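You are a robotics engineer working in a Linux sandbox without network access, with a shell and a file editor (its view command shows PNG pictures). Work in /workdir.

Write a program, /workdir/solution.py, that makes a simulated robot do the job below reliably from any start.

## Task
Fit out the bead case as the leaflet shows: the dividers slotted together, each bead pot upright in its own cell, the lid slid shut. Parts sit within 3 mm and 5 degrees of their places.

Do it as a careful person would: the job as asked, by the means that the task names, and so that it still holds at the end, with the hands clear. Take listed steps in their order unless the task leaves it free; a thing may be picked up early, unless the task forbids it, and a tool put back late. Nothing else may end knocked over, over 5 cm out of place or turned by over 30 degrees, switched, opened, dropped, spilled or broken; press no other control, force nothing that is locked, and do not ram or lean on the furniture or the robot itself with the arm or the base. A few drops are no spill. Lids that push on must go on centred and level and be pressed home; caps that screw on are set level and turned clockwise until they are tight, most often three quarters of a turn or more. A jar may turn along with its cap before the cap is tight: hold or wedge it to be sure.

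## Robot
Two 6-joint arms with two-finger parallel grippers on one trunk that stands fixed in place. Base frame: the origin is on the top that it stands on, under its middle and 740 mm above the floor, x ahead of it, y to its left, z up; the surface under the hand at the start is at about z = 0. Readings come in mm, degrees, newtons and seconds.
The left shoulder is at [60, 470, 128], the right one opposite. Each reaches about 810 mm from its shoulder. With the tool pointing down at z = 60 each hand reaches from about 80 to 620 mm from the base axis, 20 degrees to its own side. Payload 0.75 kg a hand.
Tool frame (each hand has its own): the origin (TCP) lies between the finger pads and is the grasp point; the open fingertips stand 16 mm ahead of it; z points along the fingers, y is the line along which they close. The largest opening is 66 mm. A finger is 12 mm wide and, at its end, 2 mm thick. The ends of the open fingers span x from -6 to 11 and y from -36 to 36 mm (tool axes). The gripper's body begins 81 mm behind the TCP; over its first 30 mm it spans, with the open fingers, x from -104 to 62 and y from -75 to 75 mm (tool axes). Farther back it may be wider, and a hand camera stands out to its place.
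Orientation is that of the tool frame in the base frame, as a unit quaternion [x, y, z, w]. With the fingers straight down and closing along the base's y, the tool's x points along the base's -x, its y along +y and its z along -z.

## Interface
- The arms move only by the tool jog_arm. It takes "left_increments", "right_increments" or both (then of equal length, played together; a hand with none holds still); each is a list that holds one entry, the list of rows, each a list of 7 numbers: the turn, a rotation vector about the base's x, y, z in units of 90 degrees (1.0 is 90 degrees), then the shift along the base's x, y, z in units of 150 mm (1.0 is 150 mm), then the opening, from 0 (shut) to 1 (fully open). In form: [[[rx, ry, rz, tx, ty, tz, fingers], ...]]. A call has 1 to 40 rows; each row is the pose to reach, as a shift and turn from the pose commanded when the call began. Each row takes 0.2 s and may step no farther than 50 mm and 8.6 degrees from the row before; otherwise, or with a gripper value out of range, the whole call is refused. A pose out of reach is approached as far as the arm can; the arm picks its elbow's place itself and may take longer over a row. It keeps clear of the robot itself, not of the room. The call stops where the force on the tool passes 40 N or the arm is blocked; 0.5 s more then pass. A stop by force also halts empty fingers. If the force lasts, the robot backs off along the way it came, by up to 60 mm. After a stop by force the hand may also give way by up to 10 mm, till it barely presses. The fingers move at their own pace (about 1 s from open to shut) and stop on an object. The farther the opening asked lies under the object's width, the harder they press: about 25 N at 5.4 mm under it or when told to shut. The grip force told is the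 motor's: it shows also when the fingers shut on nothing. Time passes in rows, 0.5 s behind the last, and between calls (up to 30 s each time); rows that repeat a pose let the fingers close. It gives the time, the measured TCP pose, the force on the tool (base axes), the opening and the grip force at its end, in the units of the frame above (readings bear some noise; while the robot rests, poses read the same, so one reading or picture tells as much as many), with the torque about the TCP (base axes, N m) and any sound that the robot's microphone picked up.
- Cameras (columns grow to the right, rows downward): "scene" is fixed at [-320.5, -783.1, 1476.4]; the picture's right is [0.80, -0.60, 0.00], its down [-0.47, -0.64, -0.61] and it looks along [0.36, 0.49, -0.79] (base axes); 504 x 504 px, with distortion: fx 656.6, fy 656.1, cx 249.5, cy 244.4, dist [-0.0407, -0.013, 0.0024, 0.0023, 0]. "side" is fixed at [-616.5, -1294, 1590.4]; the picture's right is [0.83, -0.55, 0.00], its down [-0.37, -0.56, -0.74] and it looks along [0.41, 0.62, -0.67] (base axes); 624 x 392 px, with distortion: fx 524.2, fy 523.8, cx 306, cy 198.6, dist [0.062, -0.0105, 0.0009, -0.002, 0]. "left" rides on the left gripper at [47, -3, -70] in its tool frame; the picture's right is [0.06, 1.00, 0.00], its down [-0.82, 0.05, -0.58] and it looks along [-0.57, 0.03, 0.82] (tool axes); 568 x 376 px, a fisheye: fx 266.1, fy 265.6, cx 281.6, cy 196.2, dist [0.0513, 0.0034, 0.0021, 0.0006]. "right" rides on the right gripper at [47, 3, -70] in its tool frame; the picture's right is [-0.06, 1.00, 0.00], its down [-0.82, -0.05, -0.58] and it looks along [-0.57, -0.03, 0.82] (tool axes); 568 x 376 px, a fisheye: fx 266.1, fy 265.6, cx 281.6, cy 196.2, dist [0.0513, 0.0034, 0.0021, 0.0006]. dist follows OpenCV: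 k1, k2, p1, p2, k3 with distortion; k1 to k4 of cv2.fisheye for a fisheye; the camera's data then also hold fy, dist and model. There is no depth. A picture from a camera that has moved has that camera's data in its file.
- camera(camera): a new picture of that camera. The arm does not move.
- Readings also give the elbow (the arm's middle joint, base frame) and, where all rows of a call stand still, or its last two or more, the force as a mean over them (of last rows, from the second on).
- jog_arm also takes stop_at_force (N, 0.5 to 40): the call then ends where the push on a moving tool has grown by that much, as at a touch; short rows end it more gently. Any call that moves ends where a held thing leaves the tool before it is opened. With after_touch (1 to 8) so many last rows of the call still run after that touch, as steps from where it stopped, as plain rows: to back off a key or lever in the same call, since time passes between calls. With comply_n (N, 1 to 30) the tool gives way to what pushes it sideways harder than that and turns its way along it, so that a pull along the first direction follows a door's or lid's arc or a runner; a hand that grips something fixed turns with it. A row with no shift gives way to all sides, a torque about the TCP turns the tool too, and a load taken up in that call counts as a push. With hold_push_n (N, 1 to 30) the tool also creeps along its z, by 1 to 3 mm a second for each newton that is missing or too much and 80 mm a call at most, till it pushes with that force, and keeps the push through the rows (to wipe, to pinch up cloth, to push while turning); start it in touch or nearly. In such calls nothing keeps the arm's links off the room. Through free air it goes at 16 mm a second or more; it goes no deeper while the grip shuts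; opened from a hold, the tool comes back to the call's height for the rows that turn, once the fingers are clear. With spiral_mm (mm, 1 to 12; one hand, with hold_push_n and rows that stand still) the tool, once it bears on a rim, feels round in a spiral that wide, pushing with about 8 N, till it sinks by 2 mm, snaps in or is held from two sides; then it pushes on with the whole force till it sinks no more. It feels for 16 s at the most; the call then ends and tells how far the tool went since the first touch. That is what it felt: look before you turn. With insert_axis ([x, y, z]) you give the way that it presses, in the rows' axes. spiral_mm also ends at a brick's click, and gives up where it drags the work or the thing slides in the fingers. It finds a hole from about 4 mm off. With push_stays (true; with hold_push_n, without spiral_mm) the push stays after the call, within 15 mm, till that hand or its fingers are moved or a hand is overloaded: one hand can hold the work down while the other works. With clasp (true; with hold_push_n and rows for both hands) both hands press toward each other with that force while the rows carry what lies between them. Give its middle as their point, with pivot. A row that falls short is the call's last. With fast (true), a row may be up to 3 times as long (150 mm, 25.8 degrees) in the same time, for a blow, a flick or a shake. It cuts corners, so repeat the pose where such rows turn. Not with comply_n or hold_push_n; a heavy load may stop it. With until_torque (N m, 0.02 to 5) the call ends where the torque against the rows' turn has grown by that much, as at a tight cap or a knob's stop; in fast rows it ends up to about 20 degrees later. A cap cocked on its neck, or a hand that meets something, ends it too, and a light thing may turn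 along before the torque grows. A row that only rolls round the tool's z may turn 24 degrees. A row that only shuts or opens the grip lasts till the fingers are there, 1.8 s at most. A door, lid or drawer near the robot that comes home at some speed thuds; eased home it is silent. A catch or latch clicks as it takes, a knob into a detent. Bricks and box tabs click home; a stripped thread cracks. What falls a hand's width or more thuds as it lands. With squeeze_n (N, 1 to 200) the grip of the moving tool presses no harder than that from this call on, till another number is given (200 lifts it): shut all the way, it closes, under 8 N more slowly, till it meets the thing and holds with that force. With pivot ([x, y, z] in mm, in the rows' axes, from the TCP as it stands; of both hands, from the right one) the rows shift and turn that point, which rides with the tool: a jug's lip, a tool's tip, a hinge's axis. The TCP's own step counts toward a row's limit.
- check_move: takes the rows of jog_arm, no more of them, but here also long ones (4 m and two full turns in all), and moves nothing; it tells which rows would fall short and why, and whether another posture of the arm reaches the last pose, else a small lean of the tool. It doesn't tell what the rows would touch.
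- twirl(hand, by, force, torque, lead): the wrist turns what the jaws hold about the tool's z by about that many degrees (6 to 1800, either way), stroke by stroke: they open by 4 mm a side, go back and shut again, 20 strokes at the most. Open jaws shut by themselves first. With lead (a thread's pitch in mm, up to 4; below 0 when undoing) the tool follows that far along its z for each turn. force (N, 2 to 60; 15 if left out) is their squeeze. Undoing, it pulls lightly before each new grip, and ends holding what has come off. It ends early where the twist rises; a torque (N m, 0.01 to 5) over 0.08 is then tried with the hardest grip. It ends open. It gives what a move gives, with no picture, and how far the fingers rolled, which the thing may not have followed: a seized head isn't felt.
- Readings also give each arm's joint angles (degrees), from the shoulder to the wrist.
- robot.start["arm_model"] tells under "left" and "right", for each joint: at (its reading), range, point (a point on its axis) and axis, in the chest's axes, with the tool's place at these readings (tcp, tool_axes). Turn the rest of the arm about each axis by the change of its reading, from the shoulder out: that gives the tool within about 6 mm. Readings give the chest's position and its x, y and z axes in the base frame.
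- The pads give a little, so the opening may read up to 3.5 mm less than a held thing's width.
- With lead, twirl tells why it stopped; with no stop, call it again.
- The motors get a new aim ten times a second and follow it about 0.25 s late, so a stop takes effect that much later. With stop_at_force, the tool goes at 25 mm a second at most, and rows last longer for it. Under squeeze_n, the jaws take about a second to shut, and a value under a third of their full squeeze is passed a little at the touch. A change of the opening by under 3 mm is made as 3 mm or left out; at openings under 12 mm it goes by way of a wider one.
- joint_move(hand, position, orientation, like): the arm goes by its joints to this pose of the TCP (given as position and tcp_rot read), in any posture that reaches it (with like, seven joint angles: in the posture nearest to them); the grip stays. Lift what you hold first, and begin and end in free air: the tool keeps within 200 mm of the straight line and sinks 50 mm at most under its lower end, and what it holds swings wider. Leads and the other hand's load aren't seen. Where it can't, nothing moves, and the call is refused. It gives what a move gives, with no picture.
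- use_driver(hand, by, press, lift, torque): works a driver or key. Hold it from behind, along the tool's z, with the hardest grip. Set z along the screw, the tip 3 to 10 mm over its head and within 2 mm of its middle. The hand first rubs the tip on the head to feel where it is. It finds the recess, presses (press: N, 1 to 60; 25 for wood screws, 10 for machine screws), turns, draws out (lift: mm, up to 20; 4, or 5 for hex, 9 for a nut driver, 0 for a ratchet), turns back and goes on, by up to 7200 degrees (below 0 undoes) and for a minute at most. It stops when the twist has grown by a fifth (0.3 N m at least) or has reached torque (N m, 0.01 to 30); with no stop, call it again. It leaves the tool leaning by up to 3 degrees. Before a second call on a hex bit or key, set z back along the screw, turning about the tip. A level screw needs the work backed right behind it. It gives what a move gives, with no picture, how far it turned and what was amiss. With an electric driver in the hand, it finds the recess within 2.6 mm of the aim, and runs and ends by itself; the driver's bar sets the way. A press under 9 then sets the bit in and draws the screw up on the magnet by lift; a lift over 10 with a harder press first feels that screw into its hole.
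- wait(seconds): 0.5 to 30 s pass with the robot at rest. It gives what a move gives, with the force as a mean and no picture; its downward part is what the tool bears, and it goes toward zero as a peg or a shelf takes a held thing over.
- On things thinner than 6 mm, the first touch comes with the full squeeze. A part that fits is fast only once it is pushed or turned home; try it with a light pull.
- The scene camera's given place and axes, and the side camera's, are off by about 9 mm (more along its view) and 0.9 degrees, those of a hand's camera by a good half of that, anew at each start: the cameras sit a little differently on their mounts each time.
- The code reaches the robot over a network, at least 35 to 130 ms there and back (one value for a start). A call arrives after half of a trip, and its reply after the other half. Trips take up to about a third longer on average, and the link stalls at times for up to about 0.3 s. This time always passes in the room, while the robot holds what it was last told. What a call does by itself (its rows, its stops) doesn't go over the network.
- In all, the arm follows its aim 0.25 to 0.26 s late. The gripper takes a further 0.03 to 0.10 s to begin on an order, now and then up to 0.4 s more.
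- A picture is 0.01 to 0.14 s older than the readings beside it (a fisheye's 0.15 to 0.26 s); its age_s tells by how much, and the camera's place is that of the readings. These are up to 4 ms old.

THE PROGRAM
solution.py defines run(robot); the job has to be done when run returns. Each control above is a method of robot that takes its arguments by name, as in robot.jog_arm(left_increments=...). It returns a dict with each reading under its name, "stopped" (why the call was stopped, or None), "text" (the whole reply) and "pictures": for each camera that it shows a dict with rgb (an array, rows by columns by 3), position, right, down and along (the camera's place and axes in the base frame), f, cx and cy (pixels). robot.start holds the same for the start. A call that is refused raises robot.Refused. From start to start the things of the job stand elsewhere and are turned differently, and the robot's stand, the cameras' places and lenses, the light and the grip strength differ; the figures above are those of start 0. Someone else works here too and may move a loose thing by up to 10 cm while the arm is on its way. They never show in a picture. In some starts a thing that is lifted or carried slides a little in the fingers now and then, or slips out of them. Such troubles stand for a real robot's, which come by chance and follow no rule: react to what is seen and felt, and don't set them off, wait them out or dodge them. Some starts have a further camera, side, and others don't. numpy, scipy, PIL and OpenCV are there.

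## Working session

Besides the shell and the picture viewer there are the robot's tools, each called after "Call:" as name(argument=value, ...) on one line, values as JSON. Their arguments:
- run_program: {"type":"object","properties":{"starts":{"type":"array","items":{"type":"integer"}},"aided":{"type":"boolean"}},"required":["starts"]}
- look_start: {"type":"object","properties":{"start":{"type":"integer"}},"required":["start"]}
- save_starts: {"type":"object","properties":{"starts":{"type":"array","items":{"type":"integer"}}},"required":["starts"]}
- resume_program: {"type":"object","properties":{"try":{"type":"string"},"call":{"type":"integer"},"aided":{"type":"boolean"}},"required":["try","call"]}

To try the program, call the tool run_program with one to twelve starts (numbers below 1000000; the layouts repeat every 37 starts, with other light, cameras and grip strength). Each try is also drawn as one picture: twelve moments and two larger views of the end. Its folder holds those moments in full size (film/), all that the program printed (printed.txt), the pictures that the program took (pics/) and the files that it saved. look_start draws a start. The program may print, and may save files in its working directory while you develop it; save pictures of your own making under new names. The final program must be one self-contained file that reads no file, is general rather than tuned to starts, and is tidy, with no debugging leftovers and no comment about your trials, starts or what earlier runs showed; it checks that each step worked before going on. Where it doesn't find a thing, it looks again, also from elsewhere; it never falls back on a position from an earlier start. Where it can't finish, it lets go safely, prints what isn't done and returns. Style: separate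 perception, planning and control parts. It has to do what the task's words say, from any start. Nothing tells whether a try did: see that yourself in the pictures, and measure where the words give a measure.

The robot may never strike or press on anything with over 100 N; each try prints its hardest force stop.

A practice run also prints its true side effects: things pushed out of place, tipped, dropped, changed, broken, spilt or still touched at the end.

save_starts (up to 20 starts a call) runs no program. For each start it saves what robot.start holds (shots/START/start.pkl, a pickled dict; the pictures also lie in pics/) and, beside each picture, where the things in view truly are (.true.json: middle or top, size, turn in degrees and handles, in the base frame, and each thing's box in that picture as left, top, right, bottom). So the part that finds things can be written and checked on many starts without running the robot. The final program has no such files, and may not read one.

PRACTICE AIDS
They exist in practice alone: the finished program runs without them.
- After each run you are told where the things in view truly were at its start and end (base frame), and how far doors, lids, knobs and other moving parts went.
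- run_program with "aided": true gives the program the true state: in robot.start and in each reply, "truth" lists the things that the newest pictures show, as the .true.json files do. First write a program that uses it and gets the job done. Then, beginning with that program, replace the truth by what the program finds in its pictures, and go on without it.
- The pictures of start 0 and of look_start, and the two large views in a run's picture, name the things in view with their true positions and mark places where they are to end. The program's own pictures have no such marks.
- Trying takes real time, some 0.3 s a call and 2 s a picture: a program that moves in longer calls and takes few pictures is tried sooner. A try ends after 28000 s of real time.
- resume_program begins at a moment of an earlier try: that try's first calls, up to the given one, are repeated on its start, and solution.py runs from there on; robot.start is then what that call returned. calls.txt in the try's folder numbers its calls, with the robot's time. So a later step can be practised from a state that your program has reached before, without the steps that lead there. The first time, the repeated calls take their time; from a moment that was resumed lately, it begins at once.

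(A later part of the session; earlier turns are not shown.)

```bash
cd /workdir && cat src/50_world.py
```

```text
# ======================================================================================
# Perception: finding the things of the job
# ======================================================================================

SIDES = ("left", "right")
BOARD_TOP, CASE_FLOOR, DIVIDER_HIGH, LID_REST = 12.0, 5.2, 14.0, 8.0
WOOD_RGB, USUAL_GAINS = np.array([162.0, 138.0, 103.0]), np.array([1.035, 1.0, 0.99])
WOOD, GREEN_MAT = Colour(0.062, 0.12, 25, 255, 0.75), Colour(-0.09, -0.016, 15, 100, 0.6)
PALE_WOOD, DARK_WOOD = Colour(0.02, 0.067, 60, 255, 0.8), Colour(0.07, 0.075, 0, 95, 0.5)
GLOSSY_DARK_WOOD = Colour(0.07, 0.05, 0, 130, 0.2)
POT_COLOURS = {"red": Colour(0.38, 0.17, 20, 255, 0.45), "orange": Colour(0.235, 0.255, 30, 255, 0.5),
               "yellow": Colour(0.07, 0.32, 40, 255, 0.45), "green": Colour(-0.28, 0.08, 25, 255, 0.35),
               "teal": Colour(-0.26, -0.13, 30, 255, 0.38), "blue": Colour(-0.075, -0.31, 25, 255, 0.4),
               "purple": Colour(0.115, -0.22, 25, 255, 0.45), "pink": Colour(0.205, 0.015, 50, 255, 0.5),
               "white": Colour(-0.008, -0.004, 75, 255, cast=0.02)}
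LEANINGS = ((0, 360), (35, 60), (70, 40), (110, 40), (145, 60), (180, 360))
CASE_RIM = np.r_[lattice((-80, 80), np.linspace(-80, 80, 9), (58,)), lattice(np.linspace(-70, 70, 9), (92,), (58,))]


def level_doubt(across, about, up=0.1):
    """The doubt about a thing that stands on a level top."""
    return np.array([0.05, 0.05, about, across, across, up])


def lying_doubt(across, about):
    """The doubt about a pot on its side; its own x axis points down."""
    return np.array([about, 1.0, 0.1, 0.6, across, across])


def free_doubt(across, about):
    return np.array([about] * 3 + [across] * 3, float)


def is_pot(thing):
    return isinstance(thing.shape, PotShape)


class View:
    """A hand camera's picture together with the arms' readings at that moment."""

    def __init__(self, world, side, data):
        self.side, self.data, self.wrist = side, data, world.wrists[side]
        self.q, self.gap = self.wrist.q, self.wrist.gap
        self.other = world.wrists[world.other(side)]
        self.other_q, self.other_gap = self.other.q, self.other.gap
        self.develop(world.gains[side])

    def develop(self, gains):
        self.gains, self.picture = gains, Picture(self.data, gains)
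        self.picture.mask_fingers(inverse(self.wrist.mount()), self.gap)

    def camera(self, value=None):
        return self.wrist.camera(value, self.q)

    def locate(self, points, blocked=None):
        """The pixels of points in the room, and which of them show."""
        in_view = apply(inverse(self.camera()), points)
        pixels = self.picture.project(in_view)
        seen = (Picture.sample(self.picture.room, pixels) > 2) & (in_view[..., 2] > 20)
        if blocked:
            seen[seen] = ~blocked(in_view[seen])
        return pixels, seen

    def fullness(self, points):
        """Grows with the share of the points that show and with their nearness."""
        return self.locate(points)[1].mean() / math.dist(self.camera()[:3, 3], points.mean(0))


def fullest(views, thing):
    """Some views, in the order of how well they may show a thing."""
    points = apply(thing.pose(), thing.shape.skin)
    return sorted(views, key=lambda view: -view.fullness(points))


class Mosaic:
    """Several views laid over each other on level planes, within a region (x0, x1, y0, y1)."""

    def __init__(self, views, region, step, screen=lambda view: None):
        self.views, self.screens, self.step, self.planes = views, [screen(view) for view in views], step, {}
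        self.xs, self.ys = np.arange(region[0], region[1], step), np.arange(region[2], region[3], step)

    def plane(self, z):
        """For each sighting of a grid point: the point's number, its colour, its knots and a weight."""
        if z not in self.planes:
            points, sightings = lattice(self.xs, self.ys, [z]), []
            for view, blocked in zip(self.views, self.screens):
                pixels, seen = view.locate(points, blocked)
                distances = np.linalg.norm(points[seen] - view.camera()[:3, 3], axis=1)
                samples = (Picture.sample(image, pixels[seen]) for image in (view.picture.rgb, view.picture.knots))
                sightings.append((np.flatnonzero(seen), *samples, np.minimum(1, (300 / distances) ** 3)))
            self.planes[z] = [np.concatenate(column) for column in zip(*sightings)]
        return self.planes[z]

    def sweep(self, thing, heights, yaws, most):
        """The level poses that best suit a thing's look, the best first."""
        inside, around, size = thing.shape.inside, thing.shape.around, (len(self.xs), len(self.ys))
        points = np.r_[inside, around]
        shares = np.r_[np.full(len(inside), 1 / len(inside)), np.full(len(around), -0.7 / max(len(around), 1))]
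        rim = math.ceil(np.hypot(*points[:, :2].T).max() / self.step) + 1
        scores = np.zeros((len(heights), len(yaws), *size))
        for (h, height), z in itertools.product(enumerate(heights), np.unique(points[:, 2])):
            numbers, colours, knots, weights = self.plane(height + z)
            likeness = thing.colour.likeness(colours) * (knots if is_pot(thing) else 1)
            total = np.bincount(numbers, weights * (likeness - 0.2), math.prod(size))
            layer = np.pad((total / (0.3 + np.bincount(numbers, weights, math.prod(size)))).reshape(size), rim)
            chosen = points[:, 2] == z
            for k, yaw in enumerate(yaws):
                cells = np.rint(apply(turn(z=yaw), points[chosen])[:, :2] / self.step).astype(int) + rim
                for (i, j), share in zip(cells, shares[chosen]):
                    scores[h, k] += share * layer[i:i + size[0], j:j + size[1]]
        poses, apart_by = [], np.clip(np.ptp(inside, axis=0)[:2] * 0.7, 22, 60) * (0.6 if thing.shape.slim else 1, 1)
        while len(poses) < most and scores.max() > 0.08:
            h, k, i, j = np.unravel_index(np.argmax(scores), scores.shape)
            poses.append(shift(self.xs[i], self.ys[j], heights[h]) @ turn(z=yaws[k]))
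            offsets = apply(inverse(poses[-1]), lattice(self.xs, self.ys, [0]))[:, :2] / apart_by
            scores[..., np.linalg.norm(offsets, axis=1).reshape(size) < 1] = -1
        return poses


class World:
    """Everything that the program knows of the room, learnt from the hand cameras."""

    def __init__(self, arms):
        self.belief = Belief()
        self.wrists = {side: Wrist(self.belief, side, arms[side]) for side in SIDES}
        self.gains, self.casts = {side: np.ones(3) for side in SIDES}, {side: [] for side in SIDES}
        thing = functools.partial(Thing, self.belief)
        self.case, self.board = thing("case", case_shape(), WOOD), thing("board", board_shape(), GREEN_MAT)
        self.lid = thing("lid", lid_shape(), DARK_WOOD)
        self.long = [thing(f"long divider {k}", divider_shape(174.6, 30, 1), PALE_WOOD) for k in (1, 2)]
        self.short = [thing(f"short divider {k}", divider_shape(150.4, 26, -1), GLOSSY_DARK_WOOD) for k in (1, 2)]
        self.pots = [thing(f"{name} pot", PotShape(), colour) for name, colour in POT_COLOURS.items()]
        self.parts = [*self.long, *self.short, self.lid, *self.pots]

    @staticmethod
    def other(side):
        return SIDES[side == "left"]

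    def note(self, reply):
        for side, wrist in self.wrists.items():
            wrist.note(wrist.arm.joints(reply), reply[side + "_finger_gap"])

    def placed(self, *without):
        """The loose things whose places are known, as placed solids."""
        return [(thing.pose(), thing.shape) for thing in (self.case, *self.parts)
                if thing.local is not None and thing not in without]

    def screen(self, view, thing=None, fixtures=()):
        """A test for points, in the camera's frame, that the other arm, another thing or a fixture hides."""
        back, arm = inverse(view.camera()), view.other.solids(view.other_q, view.other_gap)
        placed = [(back @ pose, solid) for pose, solid in (*self.placed(thing), *arm, *fixtures)]
        placed = [(inverse(pose), apply(pose, solid.middle), solid) for pose, solid in placed]

        def blocked(points):
            result, rays = np.zeros(len(points), bool), unit(points)
            for relation, middle, solid in placed:
                near = np.flatnonzero(middle @ middle - np.maximum(rays @ middle, 0) ** 2 < solid.radius ** 2)
                if len(near):
                    result[near] |= solid.hides(apply(relation, points[near]), relation[:3, 3], 0.4)
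            return result
        return blocked

    @staticmethod
    def relation(view, thing):
        """A thing's pose in a camera as a function of the unknowns, and the blocks it uses."""
        names = list(dict.fromkeys([*view.wrist.names, (view.side, "mount"), *thing.names]))
        return (lambda value: inverse(view.camera(value)) @ thing.pose(value)), names

    def see(self, view, thing, enough):
        """Fits a thing near where it is expected, and learns from a good fit. None if it does not show."""
        if not view.locate(apply(thing.pose(), thing.shape.skin))[1].any():
            return None
        pose_of, names = self.relation(view, thing)
        expected, spread = self.belief.predict(pose_of, names)
        fit = track(view.picture, thing.shape, thing.colour, expected, 1.5 * spread, self.screen(view, thing))
        if fit is None or fit.count < thing.shape.least:
            return None
        if fit.quality >= enough:
            self.belief.absorb(pose_of, names, fit)
        return fit

    def follow(self, views, thing, roams, enough):
        """Fits a thing that may have moved by one of the roams, preferring the first ones.

        Gives the quality of the fit, or None if no view shows the thing."""
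        before, outcomes, counts = self.belief.save(), [], []
        for rank, roam in enumerate(roams):
            thing.loosen(roam)
            fits = [fit for view in views if (fit := self.see(view, thing, enough - 0.05))]
            if fits:
                counts.append(sum(fit.count for fit in fits))
                quality = np.average([fit.quality for fit in fits], weights=[fit.count * (fit.quality + 0.01) for fit in fits])
                quality *= min(1, counts[-1] / (0.8 * counts[0]))
                outcomes.append((quality - 0.07 * rank, quality, self.belief.save()))
            self.belief.restore(before)
            if not outcomes or max(outcome[0] for outcome in outcomes) > 0.72 - 0.14 * rank:
                break
        _, quality, after = max(outcomes, key=lambda outcome: outcome[0], default=(0, None, before))
        if outcomes and quality >= enough:
            self.belief.restore(after)
        return quality

    def align(self, views, divider):
        """A divider's long edges fit anywhere along it; tries where on that line its ends and slots fit too."""
        offsets, scores, spread = np.arange(-33, 34, 3), 0, np.diag(np.square([0.2, 0.5, 0.2, 0.4, 1.0, 0.4]))
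        for view in views:
            expected, blocked = inverse(view.camera()) @ divider.pose(), self.screen(view, divider)
            fits = [track(view.picture, divider.shape, divider.colour, expected @ shift(y=y), spread, blocked) for y in offsets]
            scores += np.array([(fit.quality - 0.25) * fit.count if fit else 0 for fit in fits])
        if abs(offset := offsets[np.argmax(scores + 4 * (offsets == 0))]) > 3:
            divider.put(divider.pose() @ shift(y=offset), (1, 0.5, 0.3, 0.5, 2.5, 0.5), divider.carrier)
            for view in views:
                self.see(view, divider, 0.25)

    def vagueness(self, view, thing):
        """How far off, in mm, a thing's outline might be after a fit in this view."""
        trace = Trace(view.picture, thing.shape, inverse(view.camera()) @ thing.pose(), self.screen(view, thing))
        lever = np.r_[[math.radians(thing.shape.radius)] * 3, 1, 1, 1]
        weight = trace.weight(np.minimum(trace.share, 1)) / np.outer(lever, lever) + np.eye(6) / 9
        return math.sqrt(np.linalg.inv(weight).trace())

    def see_fingers(self, view):
        """Learns how the camera sits on the hand from the fingers in its picture."""
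        pose_of, names = (lambda value: inverse(view.wrist.mount(value))), [(view.side, "mount")]
        fit = track(Picture(view.data), fingers_shape(view.gap), WOOD, *self.belief.predict(pose_of, names))
        if fit is None or fit.quality < 0.5:
            return False
        self.belief.absorb(pose_of, names, fit)
        view.develop(view.gains)
        return True

    def balance(self, view):
        """Learns a camera's colour cast from the case's rim; a part of that cast is only the light there."""
        pixels, seen = view.locate(apply(self.case.pose(), CASE_RIM))
        colours = Picture.sample(view.picture.rgb, pixels[seen]) / view.gains
        if len(colours) > 8 and np.median(colours, 0).max() < 240:
            gains = (WOOD_RGB / np.median(colours, 0)) ** 0.6 * USUAL_GAINS ** 0.4
            self.casts[view.side].append(gains / gains.mean())
            self.gains[view.side] = np.median(self.casts[view.side], 0)

    def recalibrate(self, views):
        """Fits all views anew and learns the arms' errors again, linearised at what is known now."""
        facts, now = [], self.belief.value()
        for view in views:
            view.develop(self.gains[view.side])
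            pose_of, names = (lambda value, wrist=view.wrist: inverse(wrist.mount(value))), [(view.side, "mount")]
            if view.gap > 60 and sum(fact[2] == names for fact in facts) < 3:
                fit = track(Picture(view.data), fingers_shape(view.gap), WOOD, pose_of(now), np.eye(6))
                facts.append((view, pose_of, names, fit))
            for thing, doubt in ((self.case, free_doubt(3.5, 0.85)), (self.board, free_doubt(1.7, 0.4))):
                pose_of, names = self.relation(view, thing)
                fit = track(view.picture, thing.shape, thing.colour, pose_of(now), np.diag(doubt ** 2), self.screen(view, thing))
                facts.append((view, pose_of, names, fit))
        readings = [(wrist, wrist.q, wrist.gap) for wrist in self.wrists.values()]
        for _ in range(2):
            around = self.belief.mean.copy()
            for wrist in self.wrists.values():
                wrist.forget()
            for thing in (self.case, self.board):
                self.belief.reset(thing.name, level_doubt(30, 10))
            for view, pose_of, names, fit in facts:
                view.wrist.note(view.q, view.gap)
                if fit is not None and fit.quality > 0.58 and fit.count > 60:
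                    self.belief.absorb(pose_of, names, fit, around)
            for wrist, q, gap in readings:
                wrist.note(q, gap)

    def adopt(self, thing, guesses, views, enough=0.5, good=1.0, looks=3):
        """Tries guesses (pose, doubt) in the fullest views and keeps the best; gives its quality."""
        before = self.belief.save()
        best, best_quality = (thing.local, thing.carrier, before), 0.0
        for pose, doubt in guesses:
            self.belief.restore(before)
            thing.put(pose, doubt)
            seen = {}
            for view in fullest(views, thing):
                if fit := self.see(view, thing, 0.35):
                    seen[view] = fit.quality
                if len(seen) == looks or max(seen.values(), default=1) < (0.25, 0.4)[len(seen) > 1]:
                    break
            quality = np.mean(list(seen.values())) - 0.05 / len(seen) if seen else 0.0
            if quality > max(best_quality, enough) and self.plausible(thing, seen):
                best, best_quality = (thing.local, None, self.belief.save()), quality
                if quality >= good:
                    break
        thing.local, thing.carrier, after = best
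        self.belief.restore(after)
        return best_quality

    def plausible(self, thing, views):
        """A part lies within no other, a divider is not the board's rim and hides the mat, a pot has its own colour."""
        if thing not in self.parts:
            return True
        if Solids(self.placed(thing)).gap(apply(thing.pose(), thing.shape.inside)) < (4 if thing.shape.slim else 1):
            return False
        if thing.shape.slim:
            colours = np.concatenate([self.colours(view, thing) for view in views])
            bare = np.sum(GREEN_MAT.distance(colours) < np.minimum(thing.colour.distance(colours), 2))
            return bare < 0.2 * len(colours) and abs(abs(apply(inverse(self.board.pose()), thing.pose()[:3, 3])[0]) - 158) > 10
        paints = [paint for view in views if (paint := self.paint(view, thing)) is not None] if is_pot(thing) else []
        return not paints or min(self.pots, key=lambda pot: pot.colour.distance(np.array(paints)).mean()) is thing

    def colours(self, view, thing):
        """The colours at those of a thing's inner points that show."""
        pixels, seen = view.locate(apply(thing.pose(), thing.shape.inside), self.screen(view, thing))
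        return Picture.sample(view.picture.rgb, pixels[seen])

    def paint(self, view, pot):
        """The colour that a pot shows; None if it is mostly hidden."""
        colours = self.colours(view, pot)
        return np.median(colours, 0) if len(colours) > 0.8 * len(pot.shape.inside) else None

    def cap_evidence(self, view, pot):
        """Above zero if the end that is taken for the cap has the neck line and no beads."""
        eye = apply(inverse(pot.pose()), view.camera()[:3, 3])
        angles = math.atan2(eye[1], eye[0]) + np.linspace(-0.8, 0.8, 25)
        heights = np.arange(6.0, 17.1, 0.5)
        marks = []
        for end in (1, -1):
            points = np.array([[(17 * math.cos(a), 17 * math.sin(a), end * z) for z in heights] for a in angles])
            pixels, seen = view.locate(apply(pot.pose(), points))
            if not seen.all():
                return 0.0
            change = np.diff(np.log(Picture.sample(view.picture.rgb, pixels) + 10), axis=1)
            common = change.mean(0)
            marks.append(np.abs(common[heights[1:] < 13]).mean() - np.abs(change - common)[:, heights[1:] > 12].mean())
        return 100 * (marks[0] - marks[1])

    def ground(self, point):
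        """The height of what lies under a point: the case's floor, the board or the table."""
        for thing, half, height in ((self.case, (76, 88), BOARD_TOP + CASE_FLOOR), (self.board, (160, 400), BOARD_TOP)):
            if (np.abs(apply(inverse(thing.pose()), point)[:2]) < half).all():
                return height
        return 0.0

    def pot_guesses(self, pot, mosaic, fixtures):
        """A pot stands or lies where its colour shows; one that fell may also be on its cap or lean on something."""
        fixed, loose = Solids(fixtures), Solids(self.placed())
        spots = [pose[:3, 3] for pose in mosaic.sweep(pot, (24, 34, 44, 54, 64) if pot.fell else [24], [0], 40)]
        spots = [spot for spot in spots if fixed.gap(spot * [(1, 1, 0.2)]) > 12 and loose.gap(spot + [(0, 0, 5)]) > 8]
        for spot in spots[:8]:
            place = shift(*spot[:2], self.ground(spot))
            yield from ((place @ shift(z=20) @ turn(y=tilt), level_doubt(5, 0.1, 0.4)) for tilt in (0, 180)[:1 + pot.fell])
            yield from ((place @ shift(z=17.7) @ turn(z=yaw) @ turn(y=90), lying_doubt(5, 18)) for yaw in range(0, 360, 45))
        for spot, (tilt, step) in itertools.product(spots[:2 * pot.fell], LEANINGS):
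            for yaw in range(0, 360, step):
                yield shift(*spot + (0, 0, 4)) @ turn(z=yaw) @ turn(y=tilt), np.array([15, 15, 1, 6, 6, 6])

    def find_case(self, view, x, y):
        """Looks through a view for the case, somewhere about a point."""
        mosaic = Mosaic([view], (x - 260, x + 260, y - 380, y + 380), 5.0)
        poses = mosaic.sweep(self.case, [BOARD_TOP], range(-30, 31, 6), 3)
        return self.adopt(self.case, [(pose, level_doubt(15, 5)) for pose in poses], [view], enough=0.55, looks=1) > 0

    def find(self, things, views, region, fixtures):
        """Looks through views for things whose places are not known."""
        mosaic = Mosaic(views, region, 3.5, lambda view: self.screen(view, None, fixtures))
        yaws = heading(self.board.pose()) + np.arange(-12, 13, 4)
        for thing in things:
            if is_pot(thing):
                guesses = list(self.pot_guesses(thing, mosaic, fixtures))
            else:
                height = BOARD_TOP + (LID_REST if thing is self.lid else DIVIDER_HIGH)
                guesses = [(pose, level_doubt(4, 2.5)) for pose in mosaic.sweep(thing, [height], yaws, 8)]
            if self.adopt(thing, guesses, views, enough=0.38, good=0.68 if thing.fell else 0.52) and thing.shape.slim:
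                self.align(fullest(views, thing)[:3], thing)
```

```bash
cd /workdir && cat exp/debug.py && cat tools/mk.sh tools/build.py exp/drop.py tools/tr.sh
```

```text
import pickle as _pk, time as _tm, os as _os, traceback as _tb
RESUME=None
STOP=None
_F=open('trace.txt','w') if __name__!='x' else None
class _S: calls=0; quiet=0; last=None; t0=_tm.time(); canv={}; truth={}; pic=0
def _log(*a):
    if a==('   -',): return
    _F.write('%3d t%4.0f c%3.0f  '%(_S.calls,_S.last['time'] if _S.last else 0,_tm.process_time())+' '.join(str(x) for x in a)+'\n'); _F.flush()
_print=print
def print(*a,**k): _log('PRINT',*a); _print(*a,**k)
def _r(v,n=1): return '['+' '.join('%.*f'%(n,x) for x in np.ravel(v))+']'
class Rec:
    def __init__(s,robot): s._r=robot; s.start=robot.start; s.Refused=robot.Refused; s.log=[('start',None,robot.start)]; _S.last=robot.start if 'time' in robot.start else None
    def __getattr__(s,n):
        def f(**k):
            _S.calls+=1
            r=getattr(s._r,n)(**k)
            if 'left_position' in r: _S.last=r
            if r.get('stopped'): _log('STOPPED',r['stopped'])
            if n!='camera':
                for key in r:
                    if 'sound' in key or 'hear' in key or 'microphone' in key: _log('SOUND',key,r[key])
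            if n=='camera': _S.pic=_S.calls; _S.truth=r.get('truth') or []
            s.log.append((n,k,{a:b for a,b in r.items() if a!='pictures'})); return r
        return f
def _canvas(rgb,sc=2):
    im=rgb[:,:,::-1].astype(np.float32)/255
    im=(np.clip(im/np.percentile(im,95),0,1)**0.8*255).astype(np.uint8)
    return np.ascontiguousarray(cv2.resize(im,None,fx=sc,fy=sc,interpolation=cv2.INTER_CUBIC))
def _rel(w,t):
    p=inverse(w.case.pose())@t.pose()
    if t is w.case: return _r(untwist(inverse(w.board.pose())@t.pose())[2:]) if w.board.local is not None else ''
    return _r(p[:3,3])+(' ax'+_r(np.degrees(p[:3,2][:2])) if is_pot(t) else ' rot'+_r(untwist(turn(z=-90*round(heading(p)/90))@p)[:3]))
def _true(w,t):
    tr=_S.truth or []; c=[x for x in tr if 'bead case' in x['name'] and x['centre'][2]<80]
    if c and t is w.case: return 'TRUE'+_r(c[0]['centre'],0)+' yaw%d'%(c[0]['yaw']+90)
    if not c or t is w.board: return ''
    C=shift(*c[0]['centre'])@turn(z=c[0]['yaw']+90)@shift(z=-29); p=apply(inverse(w.case.pose()),t.pose()[:3,3])
    o=[x for x in tr if t.name.split()[0] in x['name'].split() and 'board' not in x['name']]
    if not o: return ''
    x=min(o,key=lambda x:np.linalg.norm(apply(inverse(C),x['centre'])-p)); return 'TRUE'+_r(apply(inverse(C),x['centre'])-(0,0,11*(t is w.lid)),0)+' yaw%d tilt%d'%(x['yaw']-c[0]['yaw'],x['tilt'])
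_follow=World.follow
def _draw(w,view,thing):
    if not hasattr(view,'im'): view.im=_canvas(view.data['rgb'])
    tr=Trace(view.picture,thing.shape,inverse(view.camera())@thing.pose(),w.screen(view,thing))
    for u in ((tr.pixels+.5)*2-.5).round().astype(int): view.im[max(u[1],0):u[1]+2,max(u[0],0):u[0]+1]=(0,255,255) if thing is w.case else (255,0,255)
    cv2.imwrite('v%03d.jpg'%getattr(view,'num',0),view.im,[1,88])
_picture=Hand.picture
def picture(h):
    v=_picture(h); v.num=_S.pic; w=h.world; car={id(w.case):'case',**{id(x):k for k,x in w.wrists.items()}}
    _S.moments[v.num]=dict(side=v.side,mean=w.belief.mean.copy(),cov=w.belief.cov.astype(np.float32),gains=dict(w.gains),things=[(t.local,car.get(id(t.carrier))) for t in (w.case,w.board,*w.parts)],wr={k:(x.q,x.gap) for k,x in w.wrists.items()},truth=_S.truth,data={**v.data,'rgb':cv2.imencode('.png',v.data['rgb'])[1]})
    _pk.dump(_S.moments.pop(v.num),open('m%03d.pkl'%v.num,'wb')); return v
_S.moments={}
Hand.picture=picture
_see=World.see; _S.qs=[]
def see(w,view,thing,*a):
    f=_see(w,view,thing,*a); _S.qs.append(view.side[0]+('%.2f'%f.quality if f else '-')); return f
World.see=see
def follow(w,views,thing,*a):
    _S.qs=[]; p0=thing.pose(); q=_follow(w,views,thing,*a)
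    if thing is not w.case or q is None or q<.65 or apart(p0,thing.pose())[0]>.5: _log('  see',thing.name,'%.2f'%q if q is not None else None,','.join(_S.qs),_rel(w,thing),_true(w,thing))
    for v in views: _draw(w,v,thing)
    return q
World.follow=follow
_adopt=World.adopt
def adopt(w,thing,guesses,views,*a,**k):
    _S.quiet+=1
    try: q=_adopt(w,thing,guesses,views,*a,**k)
    finally: _S.quiet-=1
    _log('  adopt',thing.name,'%.2f'%q,len(guesses),_rel(w,thing) if thing.local is not None else None); return q
World.adopt=adopt
def _wrap(cls,name,after=None,before=None):
    f=getattr(cls,name)
    def g(s,*a,**k):
        if before: _log(before(s,*a,**k))
        r=f(s,*a,**k)
        if after: _log(after(s,r,*a,**k))
        return r
    setattr(cls,name,g)
_wrap(Hand,'slide',lambda h,r,p,*a,**k:' slide %s to%s miss%s gap%.1f F%s'%(h.side[0],_r(p[:3,3],0),_r(h.miss(p)),h.wrist.gap,_r(_S.last[h.side+'_ft_force'],0)))
_wrap(Hand,'travel',lambda h,r,q,*a,**k:' travel %s at%s q%s gap%.1f'%(h.side[0],_r(h.wrist.pose()[:3,3],0),_r(h.wrist.q,0),h.wrist.gap))
_wrap(Drive,'set_fingers',lambda d,r,o:' fingers %.0f -> %.1f'%(o,d.wrist.gap))
_wrap(Planner,'route',lambda p,m,t,*a:'ROUTE %s %s grip%s take(c%.2f gap%d room%.1f) to%s lean%.0f leave(c%.2f gap%d room%.1f)'%(t.name,m.side,_r(m.grip.pose[:3,2],2),m.take.cost,m.take.gap,m.take.room,_r(m.pose[:3,3],0),lean(m.pose),m.leave.cost,m.leave.gap,m.leave.room))
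_wrap(Hand,'slide',lambda h,r,*a,**k:'   nose%s'%_r(apply(inverse(h.world.case.pose())@h.load.pose(),[(79,92,0),(-79,92,0)])-[(79,-96,48),(-79,-96,48)]) if h.load is h.world.lid else '   -')
_wrap(World,'cap_evidence',lambda w,r,*a:'  cap %.1f'%r)
def _state(job):
    w=job.world; every=[w.case,w.board,*w.parts]; car={id(w.case):'case',**{id(x):h for h,x in w.wrists.items()}}
    return dict(mean=w.belief.mean,cov=w.belief.cov,gains=w.gains,things=[(t.local,car.get(id(t.carrier)),t.last_seen) for t in every],
      stands=[(p,s.solid) for p,s in job.planner.stands.values()],wr={h:(x.q,x.gap) for h,x in w.wrists.items()},blank={h:(v.data,v.gap) for h,v in job.scout.blank.items()},
      drives={h:{k:v for k,v in x.drive.__dict__.items() if k not in('link','wrist','arm')} for h,x in job.hands.items()},start={k:v for k,v in job._start.items() if k!='pictures'},calls=_S.calls)
def _restore(job,d):
    w=job.world; w.belief.mean,w.belief.cov,w.gains=d['mean'].copy(),d['cov'].copy(),d['gains']; car={'case':w.case,None:None,**w.wrists}
    for t,(l,c,s) in zip([w.case,w.board,*w.parts],d['things']): t.local,t.carrier,t.last_seen=l,car[c],s
    job.planner.stands={t:(p,Solid(s)) for t,(p,s) in zip(w.parts,d['stands'])}; job.planner.explored=True
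    for h in SIDES:
        w.wrists[h].q,w.wrists[h].gap=d['wr'][h][0],d['blank'][h][1]; job.scout.blank[h]=View(w,h,d['blank'][h][0]); w.wrists[h].gap=d['wr'][h][1]; job.hands[h].drive.__dict__.update(d['drives'][h])
    _S.calls=d['calls']
_fit=Job.fit
class _Stop(BaseException): pass
def fit(job,thing,*a,**k):
    if not job.seated(thing):
        _log('=== FIT',thing.name); _pk.dump(_state(job),open('state_%03d.pkl'%_S.calls,'wb'))
        if STOP and thing.name.startswith(STOP): raise _Stop
    try: return _fit(job,thing,*a,**k)
    except Exception as e:
        if not isinstance(e,Trouble): _log(_tb.format_exc()); _print(_tb.format_exc()[-900:])
        raise
Job.fit=fit
def run(robot):
    robot=Rec(robot)
    try:
        if RESUME:
            d=_pk.load(open(RESUME,'rb')); robot.start=d['start']; job=Job(robot); _restore(job,d); job.prepare=lambda:None
        else: job=Job(robot)
        job._start=robot.start; job.run()
    except _Stop: pass
    except Exception: _log(_tb.format_exc()); _print(_tb.format_exc()[-900:])
    finally: _pk.dump(robot.log,open('log.pkl','wb')); _print('real %.0f cpu %.0f calls %d'%(_tm.time()-_S.t0,_tm.process_time(),_S.calls))
#!/bin/bash
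# mk.sh [STOP name|-] [RESUME state file]
cd /workdir; python3 tools/build.py solution.py exp/debug.py $EXTRA
[ -n "$1" ] && [ "$1" != "-" ] && sed -i "s|^STOP=None|STOP='$1'|" solution.py
[ -n "$2" ] && sed -i "s|^RESUME=None|RESUME='$2'|" solution.py
python3 -m py_compile solution.py && wc -l solution.py
import sys,glob
# build.py out [extra files]   (without extras: all of src)
out=sys.argv[1]; fs=sorted(glob.glob('/workdir/src/*.py'))+sys.argv[2:]
open(out,'w').write('\n\n'.join(open(f).read().rstrip('\n')+'\n' for f in fs))
_follow2=Hand.follow
class _D: plan=None
def follow2(h,path,touching=False):
    w=h.world; load=h.load
    if _D.plan is None:
        _D.rng=np.random.default_rng(int(abs(h.link.robot.start['left_position'][0])*1000+abs(h.link.robot.start['right_position'][1])*10))
        _D.plan=set(_D.rng.choice(9,2,replace=False).tolist()); _log('DROPPLAN',_D.plan)
    if load in w.pots and w.pots.index(load) in _D.plan and len(path)>6:
        rel=inverse(h.wrist.pose())@load.pose(); P=np.array([(inverse(w.case.pose())@h.wrist.pose(q=q)@rel)[:3,3] for q in path])
        d=np.r_[0,np.linalg.norm(np.diff(P[:,:2],axis=0),axis=1)]*(np.abs(P[:,:2])<(90,102)).all(1)
        if d.sum()>25:
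            _D.plan.discard(w.pots.index(load)); k=_D.rng.choice(len(d),p=d/d.sum())
            h.drive.follow(path[:k+1],False); _log('INJECT',load.name,_r(P[k],0))
            try: h.drive.set_fingers(44)
            except Trouble: pass
            h.link.call('wait',seconds=2.0); h.drive.set_fingers(0.0); h.check_hold()
    return _follow2(h,path,touching)
Hand.follow=follow2
_lose=Thing.lose
_adopt2=World.adopt
def adopt2(w,thing,guesses,views,*a,**k):
    q=_adopt2(w,thing,guesses,views,*a,**k)
    if thing in w.pots and thing.fell:
        tr=[(v.num,x) for v in views for x in _S.truths.get(v.num,[]) if thing.name.split()[0] in x['name'].split() and 'board' not in x['name']]
        c=[x for v in views for x in _S.truths.get(v.num,[]) if 'bead case' in x['name'] and x['centre'][2]<80]
        if tr and c: C=shift(*c[0]['centre'])@turn(z=c[0]['yaw']+90)@shift(z=-29); _log('    FELL truth',_r(apply(inverse(C),tr[-1][1]['centre']),0),'tilt',tr[-1][1]['tilt'],'views',[v.num for v in views],'est lean %.0f'%lean(thing.pose()) if thing.local is not None else '')
    return q
World.adopt=adopt2
_S.truths={}
_picture2=Hand.picture
def picture2(h):
    v=_picture2(h); _S.truths[v.num]=_S.truth; return v
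Hand.picture=picture2
#!/bin/bash
# tr.sh run from to : compact trace
awk -v a=${2:-0} -v b=${3:-99999} '$1+0>=a && $1+0<=b || $1+0==0' /workdir/runs/$1/trace.txt | sed -E 's/ t *[0-9]+ c *[0-9]+ +/ /; s/long divider /LD/g; s/short divider /SD/g; s/ F\[.*\]$//; s/-0\.0([] ])/0\1/g; s/([ []) *0\.0([] ])/\10\2/g' | cut -c1-175
```

```bash
cd /workdir && cat src/40_vision.py src/45_belief.py
```

```text
# ======================================================================================
# Perception: pictures and edges
# ======================================================================================

FINGER_OUTLINE = np.array([(-27.8, 7.1, -54), (-2.4, 0, 15.7), (7.6, 0, 15.7), (7.6, 1.4, 15.7),
                           (13.4, 15.1, -14.1), (17, 24, -26), (19, 45, -36), (0, 70, -50), (-40, 60, -80)])


class Colour:
    """A paint: its red-green and yellow-blue tint, its range of brightness, how pale and how warm or cold it may look."""

    def __init__(self, red, yellow, dimmest=0, brightest=255, palest=1.0, cast=0.0):
        self.tint, self.palest, self.cast = np.array([red, yellow]), palest, cast
        self.levels = math.log(dimmest + 10), math.log(brightest + 10)

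    def distance(self, rgb, vivid=False):
        """How far colours are from this paint, in steps that can just be told apart."""
        level = rgb.mean(-1) + 10
        red, yellow = tint_of(rgb)
        size = self.tint @ self.tint
        palest = 1.0 if vivid and size > 0.03 else self.palest
        share = np.clip((red * self.tint[0] + yellow * self.tint[1]) / (size + 1e-9), palest, 1.5)
        red, yellow = red - share * self.tint[0], yellow - share * self.tint[1]
        warmth = np.clip(0.55 * red + 0.83 * yellow, -self.cast, self.cast)
        off = np.hypot(red - 0.55 * warmth, yellow - 0.83 * warmth)
        shade = np.log(level) - np.clip(np.log(level), *self.levels)
        return np.hypot(off / (0.016 + 0.1 * share * math.sqrt(size)), shade / 0.25)

    def likeness(self, rgb):
        return sum(0.5 / (1 + (self.distance(rgb, vivid) / 2) ** 4) for vivid in (False, True))


def tint_of(rgb):
    total = rgb.sum(-1) + 30
    return (rgb[..., 0] - rgb[..., 1]) / total, ((rgb[..., 0] + rgb[..., 1]) / 2 - rgb[..., 2]) / total


class Picture:
    """One picture of a hand camera with its fisheye lens."""

    def __init__(self, data, gains=1.0):
        self.rgb = cv2.GaussianBlur((data["rgb"] * gains).astype(np.float32), (0, 0), 0.6)
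        self.focal, self.centre = np.array([data["f"], data["fy"]]), np.array([data["cx"], data["cy"]])
        self.lens = np.array(data["dist"], float)
        self.mask_fingers(None, 0)

    def project(self, points):
        radius = np.hypot(points[..., 0], points[..., 1]) + 1e-9
        angle = np.arctan2(radius, points[..., 2])
        k, a = self.lens, angle * angle
        bent = angle * (1 + a * (k[0] + a * (k[1] + a * (k[2] + a * k[3]))))
        return points[..., :2] * (bent / radius)[..., None] * self.focal + self.centre

    def mask_fingers(self, tool, gap):
        """Notes for each pixel how far it is from the fingers and from the picture's rim."""
        rows, columns = self.rgb.shape[:2]
        free = np.zeros((rows, columns), np.uint8)
        cv2.circle(free, tuple(int(c) for c in self.centre), int(1.16 * self.focal[0]), 1, -1)
        free[[0, -1]], free[:, [0, -1]] = 0, 0
        for side in (-1, 1) if tool is not None else ():
            corners = (FINGER_OUTLINE + (0, gap / 2, 0)) * (1, side, 1)
            line = np.linspace(corners, np.roll(corners, -1, 0), 8, axis=1).reshape(-1, 3)
            cv2.fillPoly(free, [self.project(apply(tool, line)).round().astype(np.int32)], 0)
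        self.room = cv2.distanceTransform(free, cv2.DIST_L2, 3)

    def knots(self):
        """Near 1 where edges of several directions lie close together, as they do at a pot."""
        level = cv2.GaussianBlur(np.log(self.rgb + 30), (0, 0), 1.0)
        down, right = np.gradient(level, axis=(0, 1)) * (self.room > 4)[..., None]
        a, b, c = (cv2.GaussianBlur(product.mean(2), (0, 0), 8) for product in (right * right, right * down, down * down))
        return np.clip(np.sqrt(np.abs((a + c) / 2 - np.hypot((a - c) / 2, b))) / 0.01 - 0.5, 0, 1)

    @staticmethod
    def sample(image, pixels):
        flat = pixels.reshape(-1, 2).astype(np.float32)
        count = len(flat)
        flat = np.pad(flat, ((0, -count % 1024 + 1024 * (count == 0)), (0, 0))).reshape(-1, 1024, 2)
        values = cv2.remap(image, flat, None, cv2.INTER_LINEAR, borderMode=cv2.BORDER_CONSTANT)
        return values.reshape(-1, *image.shape[2:])[:count].reshape(pixels.shape[:-1] + image.shape[2:])

    def ridges(self, trace, colour, reach, most=5):
        """The likeliest colour steps along each normal: their offsets and strengths (0 to 1)."""
        steps = np.arange(-math.ceil(reach) - 2, math.ceil(reach) + 2.1, 0.5)
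        line = trace.pixels[:, None] + steps[:, None] * trace.normals[:, None]
        beside = trace.normals[:, None, ::-1] * (1.3, -1.3)
        colours = sum(self.sample(self.rgb, line + k * beside) for k in (-1, 0, 1)) / 3
        change = colours[:, 4:-2] - colours[:, 2:-4]
        slope = np.linalg.norm(change - 0.4 * change.mean(2, keepdims=True), axis=2)
        before, here, after = slope[:, :-2], slope[:, 1:-1], slope[:, 2:]
        contrast = np.maximum(here - 1.0, 0) / (colours[:, 4:-4].mean(2) + 25)
        strength = contrast ** 2 / (contrast ** 2 + 0.045 ** 2) * (here >= before) * (here > after)
        strength *= self.sample(self.room, line[:, 4:-4]) > 2.0
        far, faint = colour.distance(colours), colour.distance(colours, vivid=True)
        behind, ahead = trace.covered[:, :1], trace.covered[:, 1:]
        inner, outer = np.where(behind, far[:, :-8], far[:, 8:]), np.where(behind, far[:, 8:], far[:, :-8])
        fading = np.where(behind, 1, -1) * (faint[:, 8:] - faint[:, :-8])
        alike = 0.5 / (1 + (np.maximum(faint[:, 8:], faint[:, :-8]) / 2.5) ** 4)
        border = (0.15 + 0.85 / (1 + (inner / 3.5) ** 4)) * np.clip(0.15 + alike + 0.45 * fading, 0.05, 1)
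        within = 0.3 + 0.7 / (1 + (np.maximum(inner, outer) / 4) ** 4)
        strength *= np.where(behind != ahead, border, np.where(behind, within, 1.0))
        offsets = steps[4:-4] + np.clip((before - after) / (4 * (before - 2 * here + after) - 1e-6), -0.3, 0.3)
        best = np.argsort(-strength * (1 - 0.3 * (offsets / reach) ** 2), axis=1)[:, :most]
        return np.take_along_axis(offsets, best, 1), np.take_along_axis(strength, best, 1)


class Trace:
    """Where a shape's edges show in a picture, and how they move as its pose changes."""

    def __init__(self, picture, shape, pose, blocked):
        eye = inverse(pose)[:3, 3]
        points, tangents, groups = shape.contour(eye)
        in_view = apply(pose, points)
        pixels = picture.project(in_view)
        keep = np.flatnonzero((in_view[:, 2] > 10) & (picture.sample(picture.room, pixels) > 3.0))
        keep = keep[~blocked(in_view[keep])]
        points, tangents, groups, in_view, pixels = (a[keep] for a in (points, tangents, groups, in_view, pixels))
        motion = np.stack([picture.project(in_view + 0.01 * axis) - pixels for axis in pose[:3, :3].T], 2) / 0.01
        course = np.einsum("nij,nj->ni", motion, tangents)
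        normals = unit(course)[:, ::-1] * (1, -1)
        pull = np.einsum("ni,nij->nj", normals, motion)
        scale, speed = np.linalg.norm(pull, axis=1), np.linalg.norm(course, axis=1)
        aside = 1.8 * pull / scale[:, None] ** 2
        covered = np.stack([shape.hides(3 * (points + s * aside) - 2 * eye, eye, 0) for s in (-1, 1)], 1)
        covered &= shape.painted(points)[:, None]
        i, j = cKDTree(pixels).query_pairs(5.0, output_type="ndarray").T
        close = ((np.abs(((pixels[i] - pixels[j]) * normals[i]).sum(1)) < 2.2)
                 & (np.abs((normals[i] * normals[j]).sum(1)) > 0.97)
                 & (np.linalg.norm(np.cross(points[i] - points[j], tangents[i]), axis=1) > 1.5))
        crowded = np.isin(np.arange(len(points)), np.r_[i[close], j[close]])
        border = covered[:, 0] != covered[:, 1]
        lesser = np.where(border[i] != border[j], np.where(border[i], j, i), np.maximum(i, j))
        keep = (speed > 0.25 * scale) & ~np.isin(np.arange(len(points)), lesser[close])
        self.pixels, self.normals, self.groups = pixels[keep], normals[keep], groups[keep]
        self.covered, self.blur = covered[keep], np.hypot(0.25 + 0.5 * crowded, 0.15 * scale)[keep]
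        self.slopes = np.c_[np.radians(np.cross(points, pull)), pull][keep]
        self.share = (np.minimum(speed, 1.0) * np.where(border, 1.5, 0.6))[keep]

    def weights(self, trust):
        """The points of one edge err together, so a long edge counts for less than its sum."""
        return trust / (0.35 ** 2 + np.bincount(self.groups, trust)[self.groups] / 2 * self.blur ** 2)

    def weight(self, trust):
        return self.slopes.T @ (self.slopes * self.weights(trust)[:, None])


class Fit:
    """A pose found in a picture, with the weight of its evidence and how well the edges agree."""

    def __init__(self, pose, weight, pull, quality, count):
        self.pose, self.weight, self.pull, self.quality, self.count = pose, weight, pull, quality, count


def kinship(misses, strengths, width):
    return strengths * np.exp(-0.5 * np.square(misses / width))


def settle(trace, offsets, strengths, mean, spread, starts, widths):
    """Pulls each start toward the ridges near it; gives the steps and their scores."""
    stiffness, steps = np.linalg.inv(spread), starts
    for width in widths:
        misses = offsets - (steps @ trace.slopes.T)[..., None]
        near = kinship(misses, strengths, width)
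        total = near.sum(2) + 0.15
        weights = 0.3 * trace.share / width ** 2 / total
        normal = np.einsum("mn,ni,nj->mij", weights * near.sum(2), trace.slopes, trace.slopes, optimize=True)
        force = (weights * (near * misses).sum(2)) @ trace.slopes + (mean - steps) @ stiffness
        steps = steps + np.linalg.solve(normal + stiffness, force[..., None])[..., 0]
    near = kinship(offsets - (steps @ trace.slopes.T)[..., None], strengths, widths[-1]).max(2)
    strain = np.einsum("mi,ij,mj->m", steps - mean, stiffness, steps - mean)
    return steps, 0.4 * np.log(near + 0.15) @ trace.share - 0.5 * strain


def track(picture, shape, colour, expected, spread, blocked=lambda points: np.zeros(len(points), bool)):
    """Fits a shape whose pose in the camera is expected within the covariance spread."""
    pose, step, random = expected, np.zeros(6), np.random.default_rng(0)
    for radius in (40.0, 8.0, 3.0, 0.5):
        pose = pose @ twist(step)
        trace = Trace(picture, shape, pose, blocked)
        count = len(trace.pixels)
        if count < 8:
            return None
        search = np.linalg.inv(np.linalg.inv(spread) + 6 * trace.slopes.T @ trace.slopes / (count * radius ** 2))
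        doubt = np.percentile(np.sqrt(np.einsum("ni,ij,nj->n", trace.slopes, search, trace.slopes)), 85)
        if radius > 1 and doubt < radius / 5:
            step = np.zeros(6)
            continue
        offsets, strengths = picture.ridges(trace, colour, np.clip(3 * doubt, 3, 50))
        starts, width = np.zeros((1, 6)), max(0.8, doubt / 4)
        if doubt > 0.6:
            pool = random.standard_normal((1500, 6)) * random.uniform(0.3, 1.5, (1500, 1)) @ np.linalg.cholesky(search).T
            few = slice(None, None, 1 + count // 120)
            misses = (offsets[few] - (pool @ trace.slopes[few].T)[..., None]).astype(np.float32)
            scores = kinship(misses, strengths[few], width).max(2) @ trace.share[few]
            starts = np.r_[starts, pool[np.argsort(-scores)[:24]]]
        widths = np.geomspace(width, max(0.6, doubt / 15), 8)
        steps, scores = settle(trace, offsets, strengths, untwist(inverse(pose) @ expected), spread, starts, widths)
        step = steps[np.argmax(scores)]
    misses = offsets - (trace.slopes @ step)[:, None]
    near = kinship(misses, strengths, 0.6)
    miss, trust = np.take_along_axis(misses, near.argmax(1)[:, None], 1)[:, 0], near.max(1)
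    pull, quality = trace.slopes.T @ (trace.weights(trust) * miss), float(np.average(trust, weights=trace.share))
    return Fit(pose @ twist(step), trace.weight(trust), pull, quality, len(trust))
# ======================================================================================
# Perception: what is known of the arms and the things
# ======================================================================================

CAMERA_MOUNT = {"left": (-28.0, -26.4, 83.6, 47, -3, -70.2), "right": (-26.9, -28.55, 90.2, 47, 3, -70.6)}
ARM_DOUBT = {"offset": (2.5,) * 6, "flex": (0.01, 0.15, 0.8, 1.5, 2.0, 0.01), "base": (0.25,) * 3 + (3.0,) * 3,
             "mount": (0.6,) * 3 + (4.5, 4.5, 7.0), "slack": (0.06,) * 6}


class Belief:
    """One joint Gaussian over named blocks of six unknowns."""

    def __init__(self):
        self.mean, self.cov, self.blocks = np.zeros(0), np.zeros((0, 0)), {}

    def reset(self, name, doubt):
        if name not in self.blocks:
            self.blocks[name] = np.arange(6) + len(self.mean)
            self.mean, self.cov = np.pad(self.mean, (0, 6)), np.pad(self.cov, (0, 6))
        self.fade(name, 0.0, doubt)

    def fade(self, name, keep, doubt):
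        """Keeps a share of what is known of a block and adds new doubt."""
        i = self.blocks[name]
        self.mean[i] *= keep
        self.cov[i] *= keep
        self.cov[:, i] *= keep
        self.cov[i, i] += np.square(doubt)

    def widen(self, name, cov):
        self.cov[np.ix_(self.blocks[name], self.blocks[name])] += cov

    def save(self):
        return self.mean.copy(), self.cov.copy()

    def restore(self, saved):
        self.mean, self.cov = saved[0].copy(), saved[1].copy()

    def value(self, mean=None):
        mean = self.mean if mean is None else mean
        return lambda name: mean[self.blocks[name]]

    def linearise(self, pose_of, names, at):
        """The pose at a state, the state's entries that it depends on, and its slopes."""
        pose = pose_of(self.value(at))
        back, columns, slopes = inverse(pose), np.concatenate([self.blocks[n] for n in names]), []
        for column in columns:
            nudged = at.copy()
            nudged[column] += 1e-3
            slopes.append(untwist(back @ pose_of(self.value(nudged))) / 1e-3)
        return pose, columns, np.array(slopes).T

    def predict(self, pose_of, names):
        pose, columns, slopes = self.linearise(pose_of, names, self.mean)
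        return pose, slopes @ self.cov[np.ix_(columns, columns)] @ slopes.T + 1e-4 * np.eye(6)

    def absorb(self, pose_of, names, fit, around=None):
        """Takes in a fit; it is linearised at around, or else at its own outcome."""
        at = self.mean if around is None else around
        for _ in range(4):
            pose, columns, slopes = self.linearise(pose_of, names, at)
            cross = self.cov[:, columns] @ slopes.T
            miss = untwist(inverse(fit.pose) @ pose) + slopes @ (self.mean - at)[columns]
            gain = cross @ np.linalg.inv(np.eye(6) + fit.weight @ slopes @ cross[columns])
            mean = self.mean + gain @ (fit.pull - fit.weight @ miss)
            if around is not None or np.abs(mean - at).max() < 0.5:
                break
            at = mean
        cov = self.cov - gain @ fit.weight @ cross.T
        self.mean, self.cov = mean, (cov + cov.T) / 2


class Wrist:
    """Where one arm's tool and camera truly are, given its joint readings."""

    def __init__(self, belief, side, arm):
        self.belief, self.side, self.arm, self.q, self.gap = belief, side, arm, None, FULL_GAP
        self.mount_guess = twist(CAMERA_MOUNT[side])
        self.names = [(side, part) for part in ("offset", "flex", "base", "slack")]
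        self.forget()

    def forget(self):
        for part, doubt in ARM_DOUBT.items():
            self.belief.reset((self.side, part), doubt)

    def note(self, q, gap):
        """Takes new readings; the joints' play is partly new after a move."""
        if self.q is not None:
            keep = math.exp(-np.abs(q - self.q).max() / 20)
            doubt = np.multiply(ARM_DOUBT["slack"], math.sqrt(1 - keep ** 2))
            self.belief.fade((self.side, "slack"), keep, doubt)
        self.q, self.gap = q, gap

    def error(self, value, q):
        side = self.side
        return value((side, "offset")) + value((side, "flex")) * self.arm.loads(q) + value((side, "slack"))

    def base(self, value):
        return shift(*self.arm.shoulder) @ twist(value((self.side, "base"))) @ shift(*-self.arm.shoulder)

    def pose(self, value=None, q=None):
        value, q = value or self.belief.value(), self.q if q is None else q
        return self.base(value) @ self.arm.forward(q + self.error(value, q))

    def mount(self, value=None):
        return self.mount_guess @ twist((value or self.belief.value())((self.side, "mount")))

    def camera(self, value=None, q=None):
        return self.pose(value, q) @ self.mount(value)

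    def links(self, q):
        value = self.belief.value()
        return self.base(value), self.arm.links(q + self.error(value, q))

    def solids(self, q, gap):
        """The hand, the forearm and the upper arm as placed solids."""
        base, (elbow, wrist, _, tool) = self.links(q)
        return [(base @ tool, hand_solid(gap)), (base @ limb(elbow, wrist), post(36, -45, 325)),
                (base @ limb(self.arm.shoulder, elbow), post(45, -40, 330))]

    def readings(self, pose):
        """The joint readings at which the tool truly has this pose; None if out of reach."""
        value = self.belief.value()
        true = q = self.arm.solve(inverse(self.base(value)) @ pose)
        for _ in range(0 if true is None else 2):
            q = true - self.error(value, q)
        return q


class Thing:
    """A part whose pose is known relative to its carrier: the room, a wrist or another thing."""

    def __init__(self, belief, name, shape, colour):
        self.belief, self.name, self.shape, self.colour = belief, name, shape, colour
        self.carrier, self.local, self.last_seen, self.fell = None, None, None, False
        belief.reset(name, np.ones(6))

    @property
    def names(self):
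        return [self.name] + (self.carrier.names if self.carrier else [])

    def put(self, pose, doubt, carrier=None):
        self.carrier = carrier
        self.local = inverse(carrier.pose()) @ pose if carrier else pose
        self.belief.reset(self.name, doubt)

    def lose(self):
        self.last_seen, self.fell = self.pose()[:3, 3], self.fell or self.carrier is not None
        self.carrier, self.local = None, None

    def loosen(self, doubt):
        """Adds doubt; for a held thing it is given in the axes of the fingertips."""
        slopes = np.eye(6)
        if isinstance(self.carrier, Wrist):
            tips = inverse(self.local) @ shift(*TIP)
            slopes = np.array([untwist(tips @ twist(step) @ inverse(tips)) for step in slopes]).T
        self.belief.widen(self.name, slopes @ np.diag(np.square(doubt)) @ slopes.T)

    def pose(self, value=None):
        if self.local is None:
            raise Trouble(f"the place of the {self.name} is not known")
        value = value or self.belief.value()
        pose = self.local @ twist(value(self.name))
        return self.carrier.pose(value) @ pose if self.carrier else pose
```

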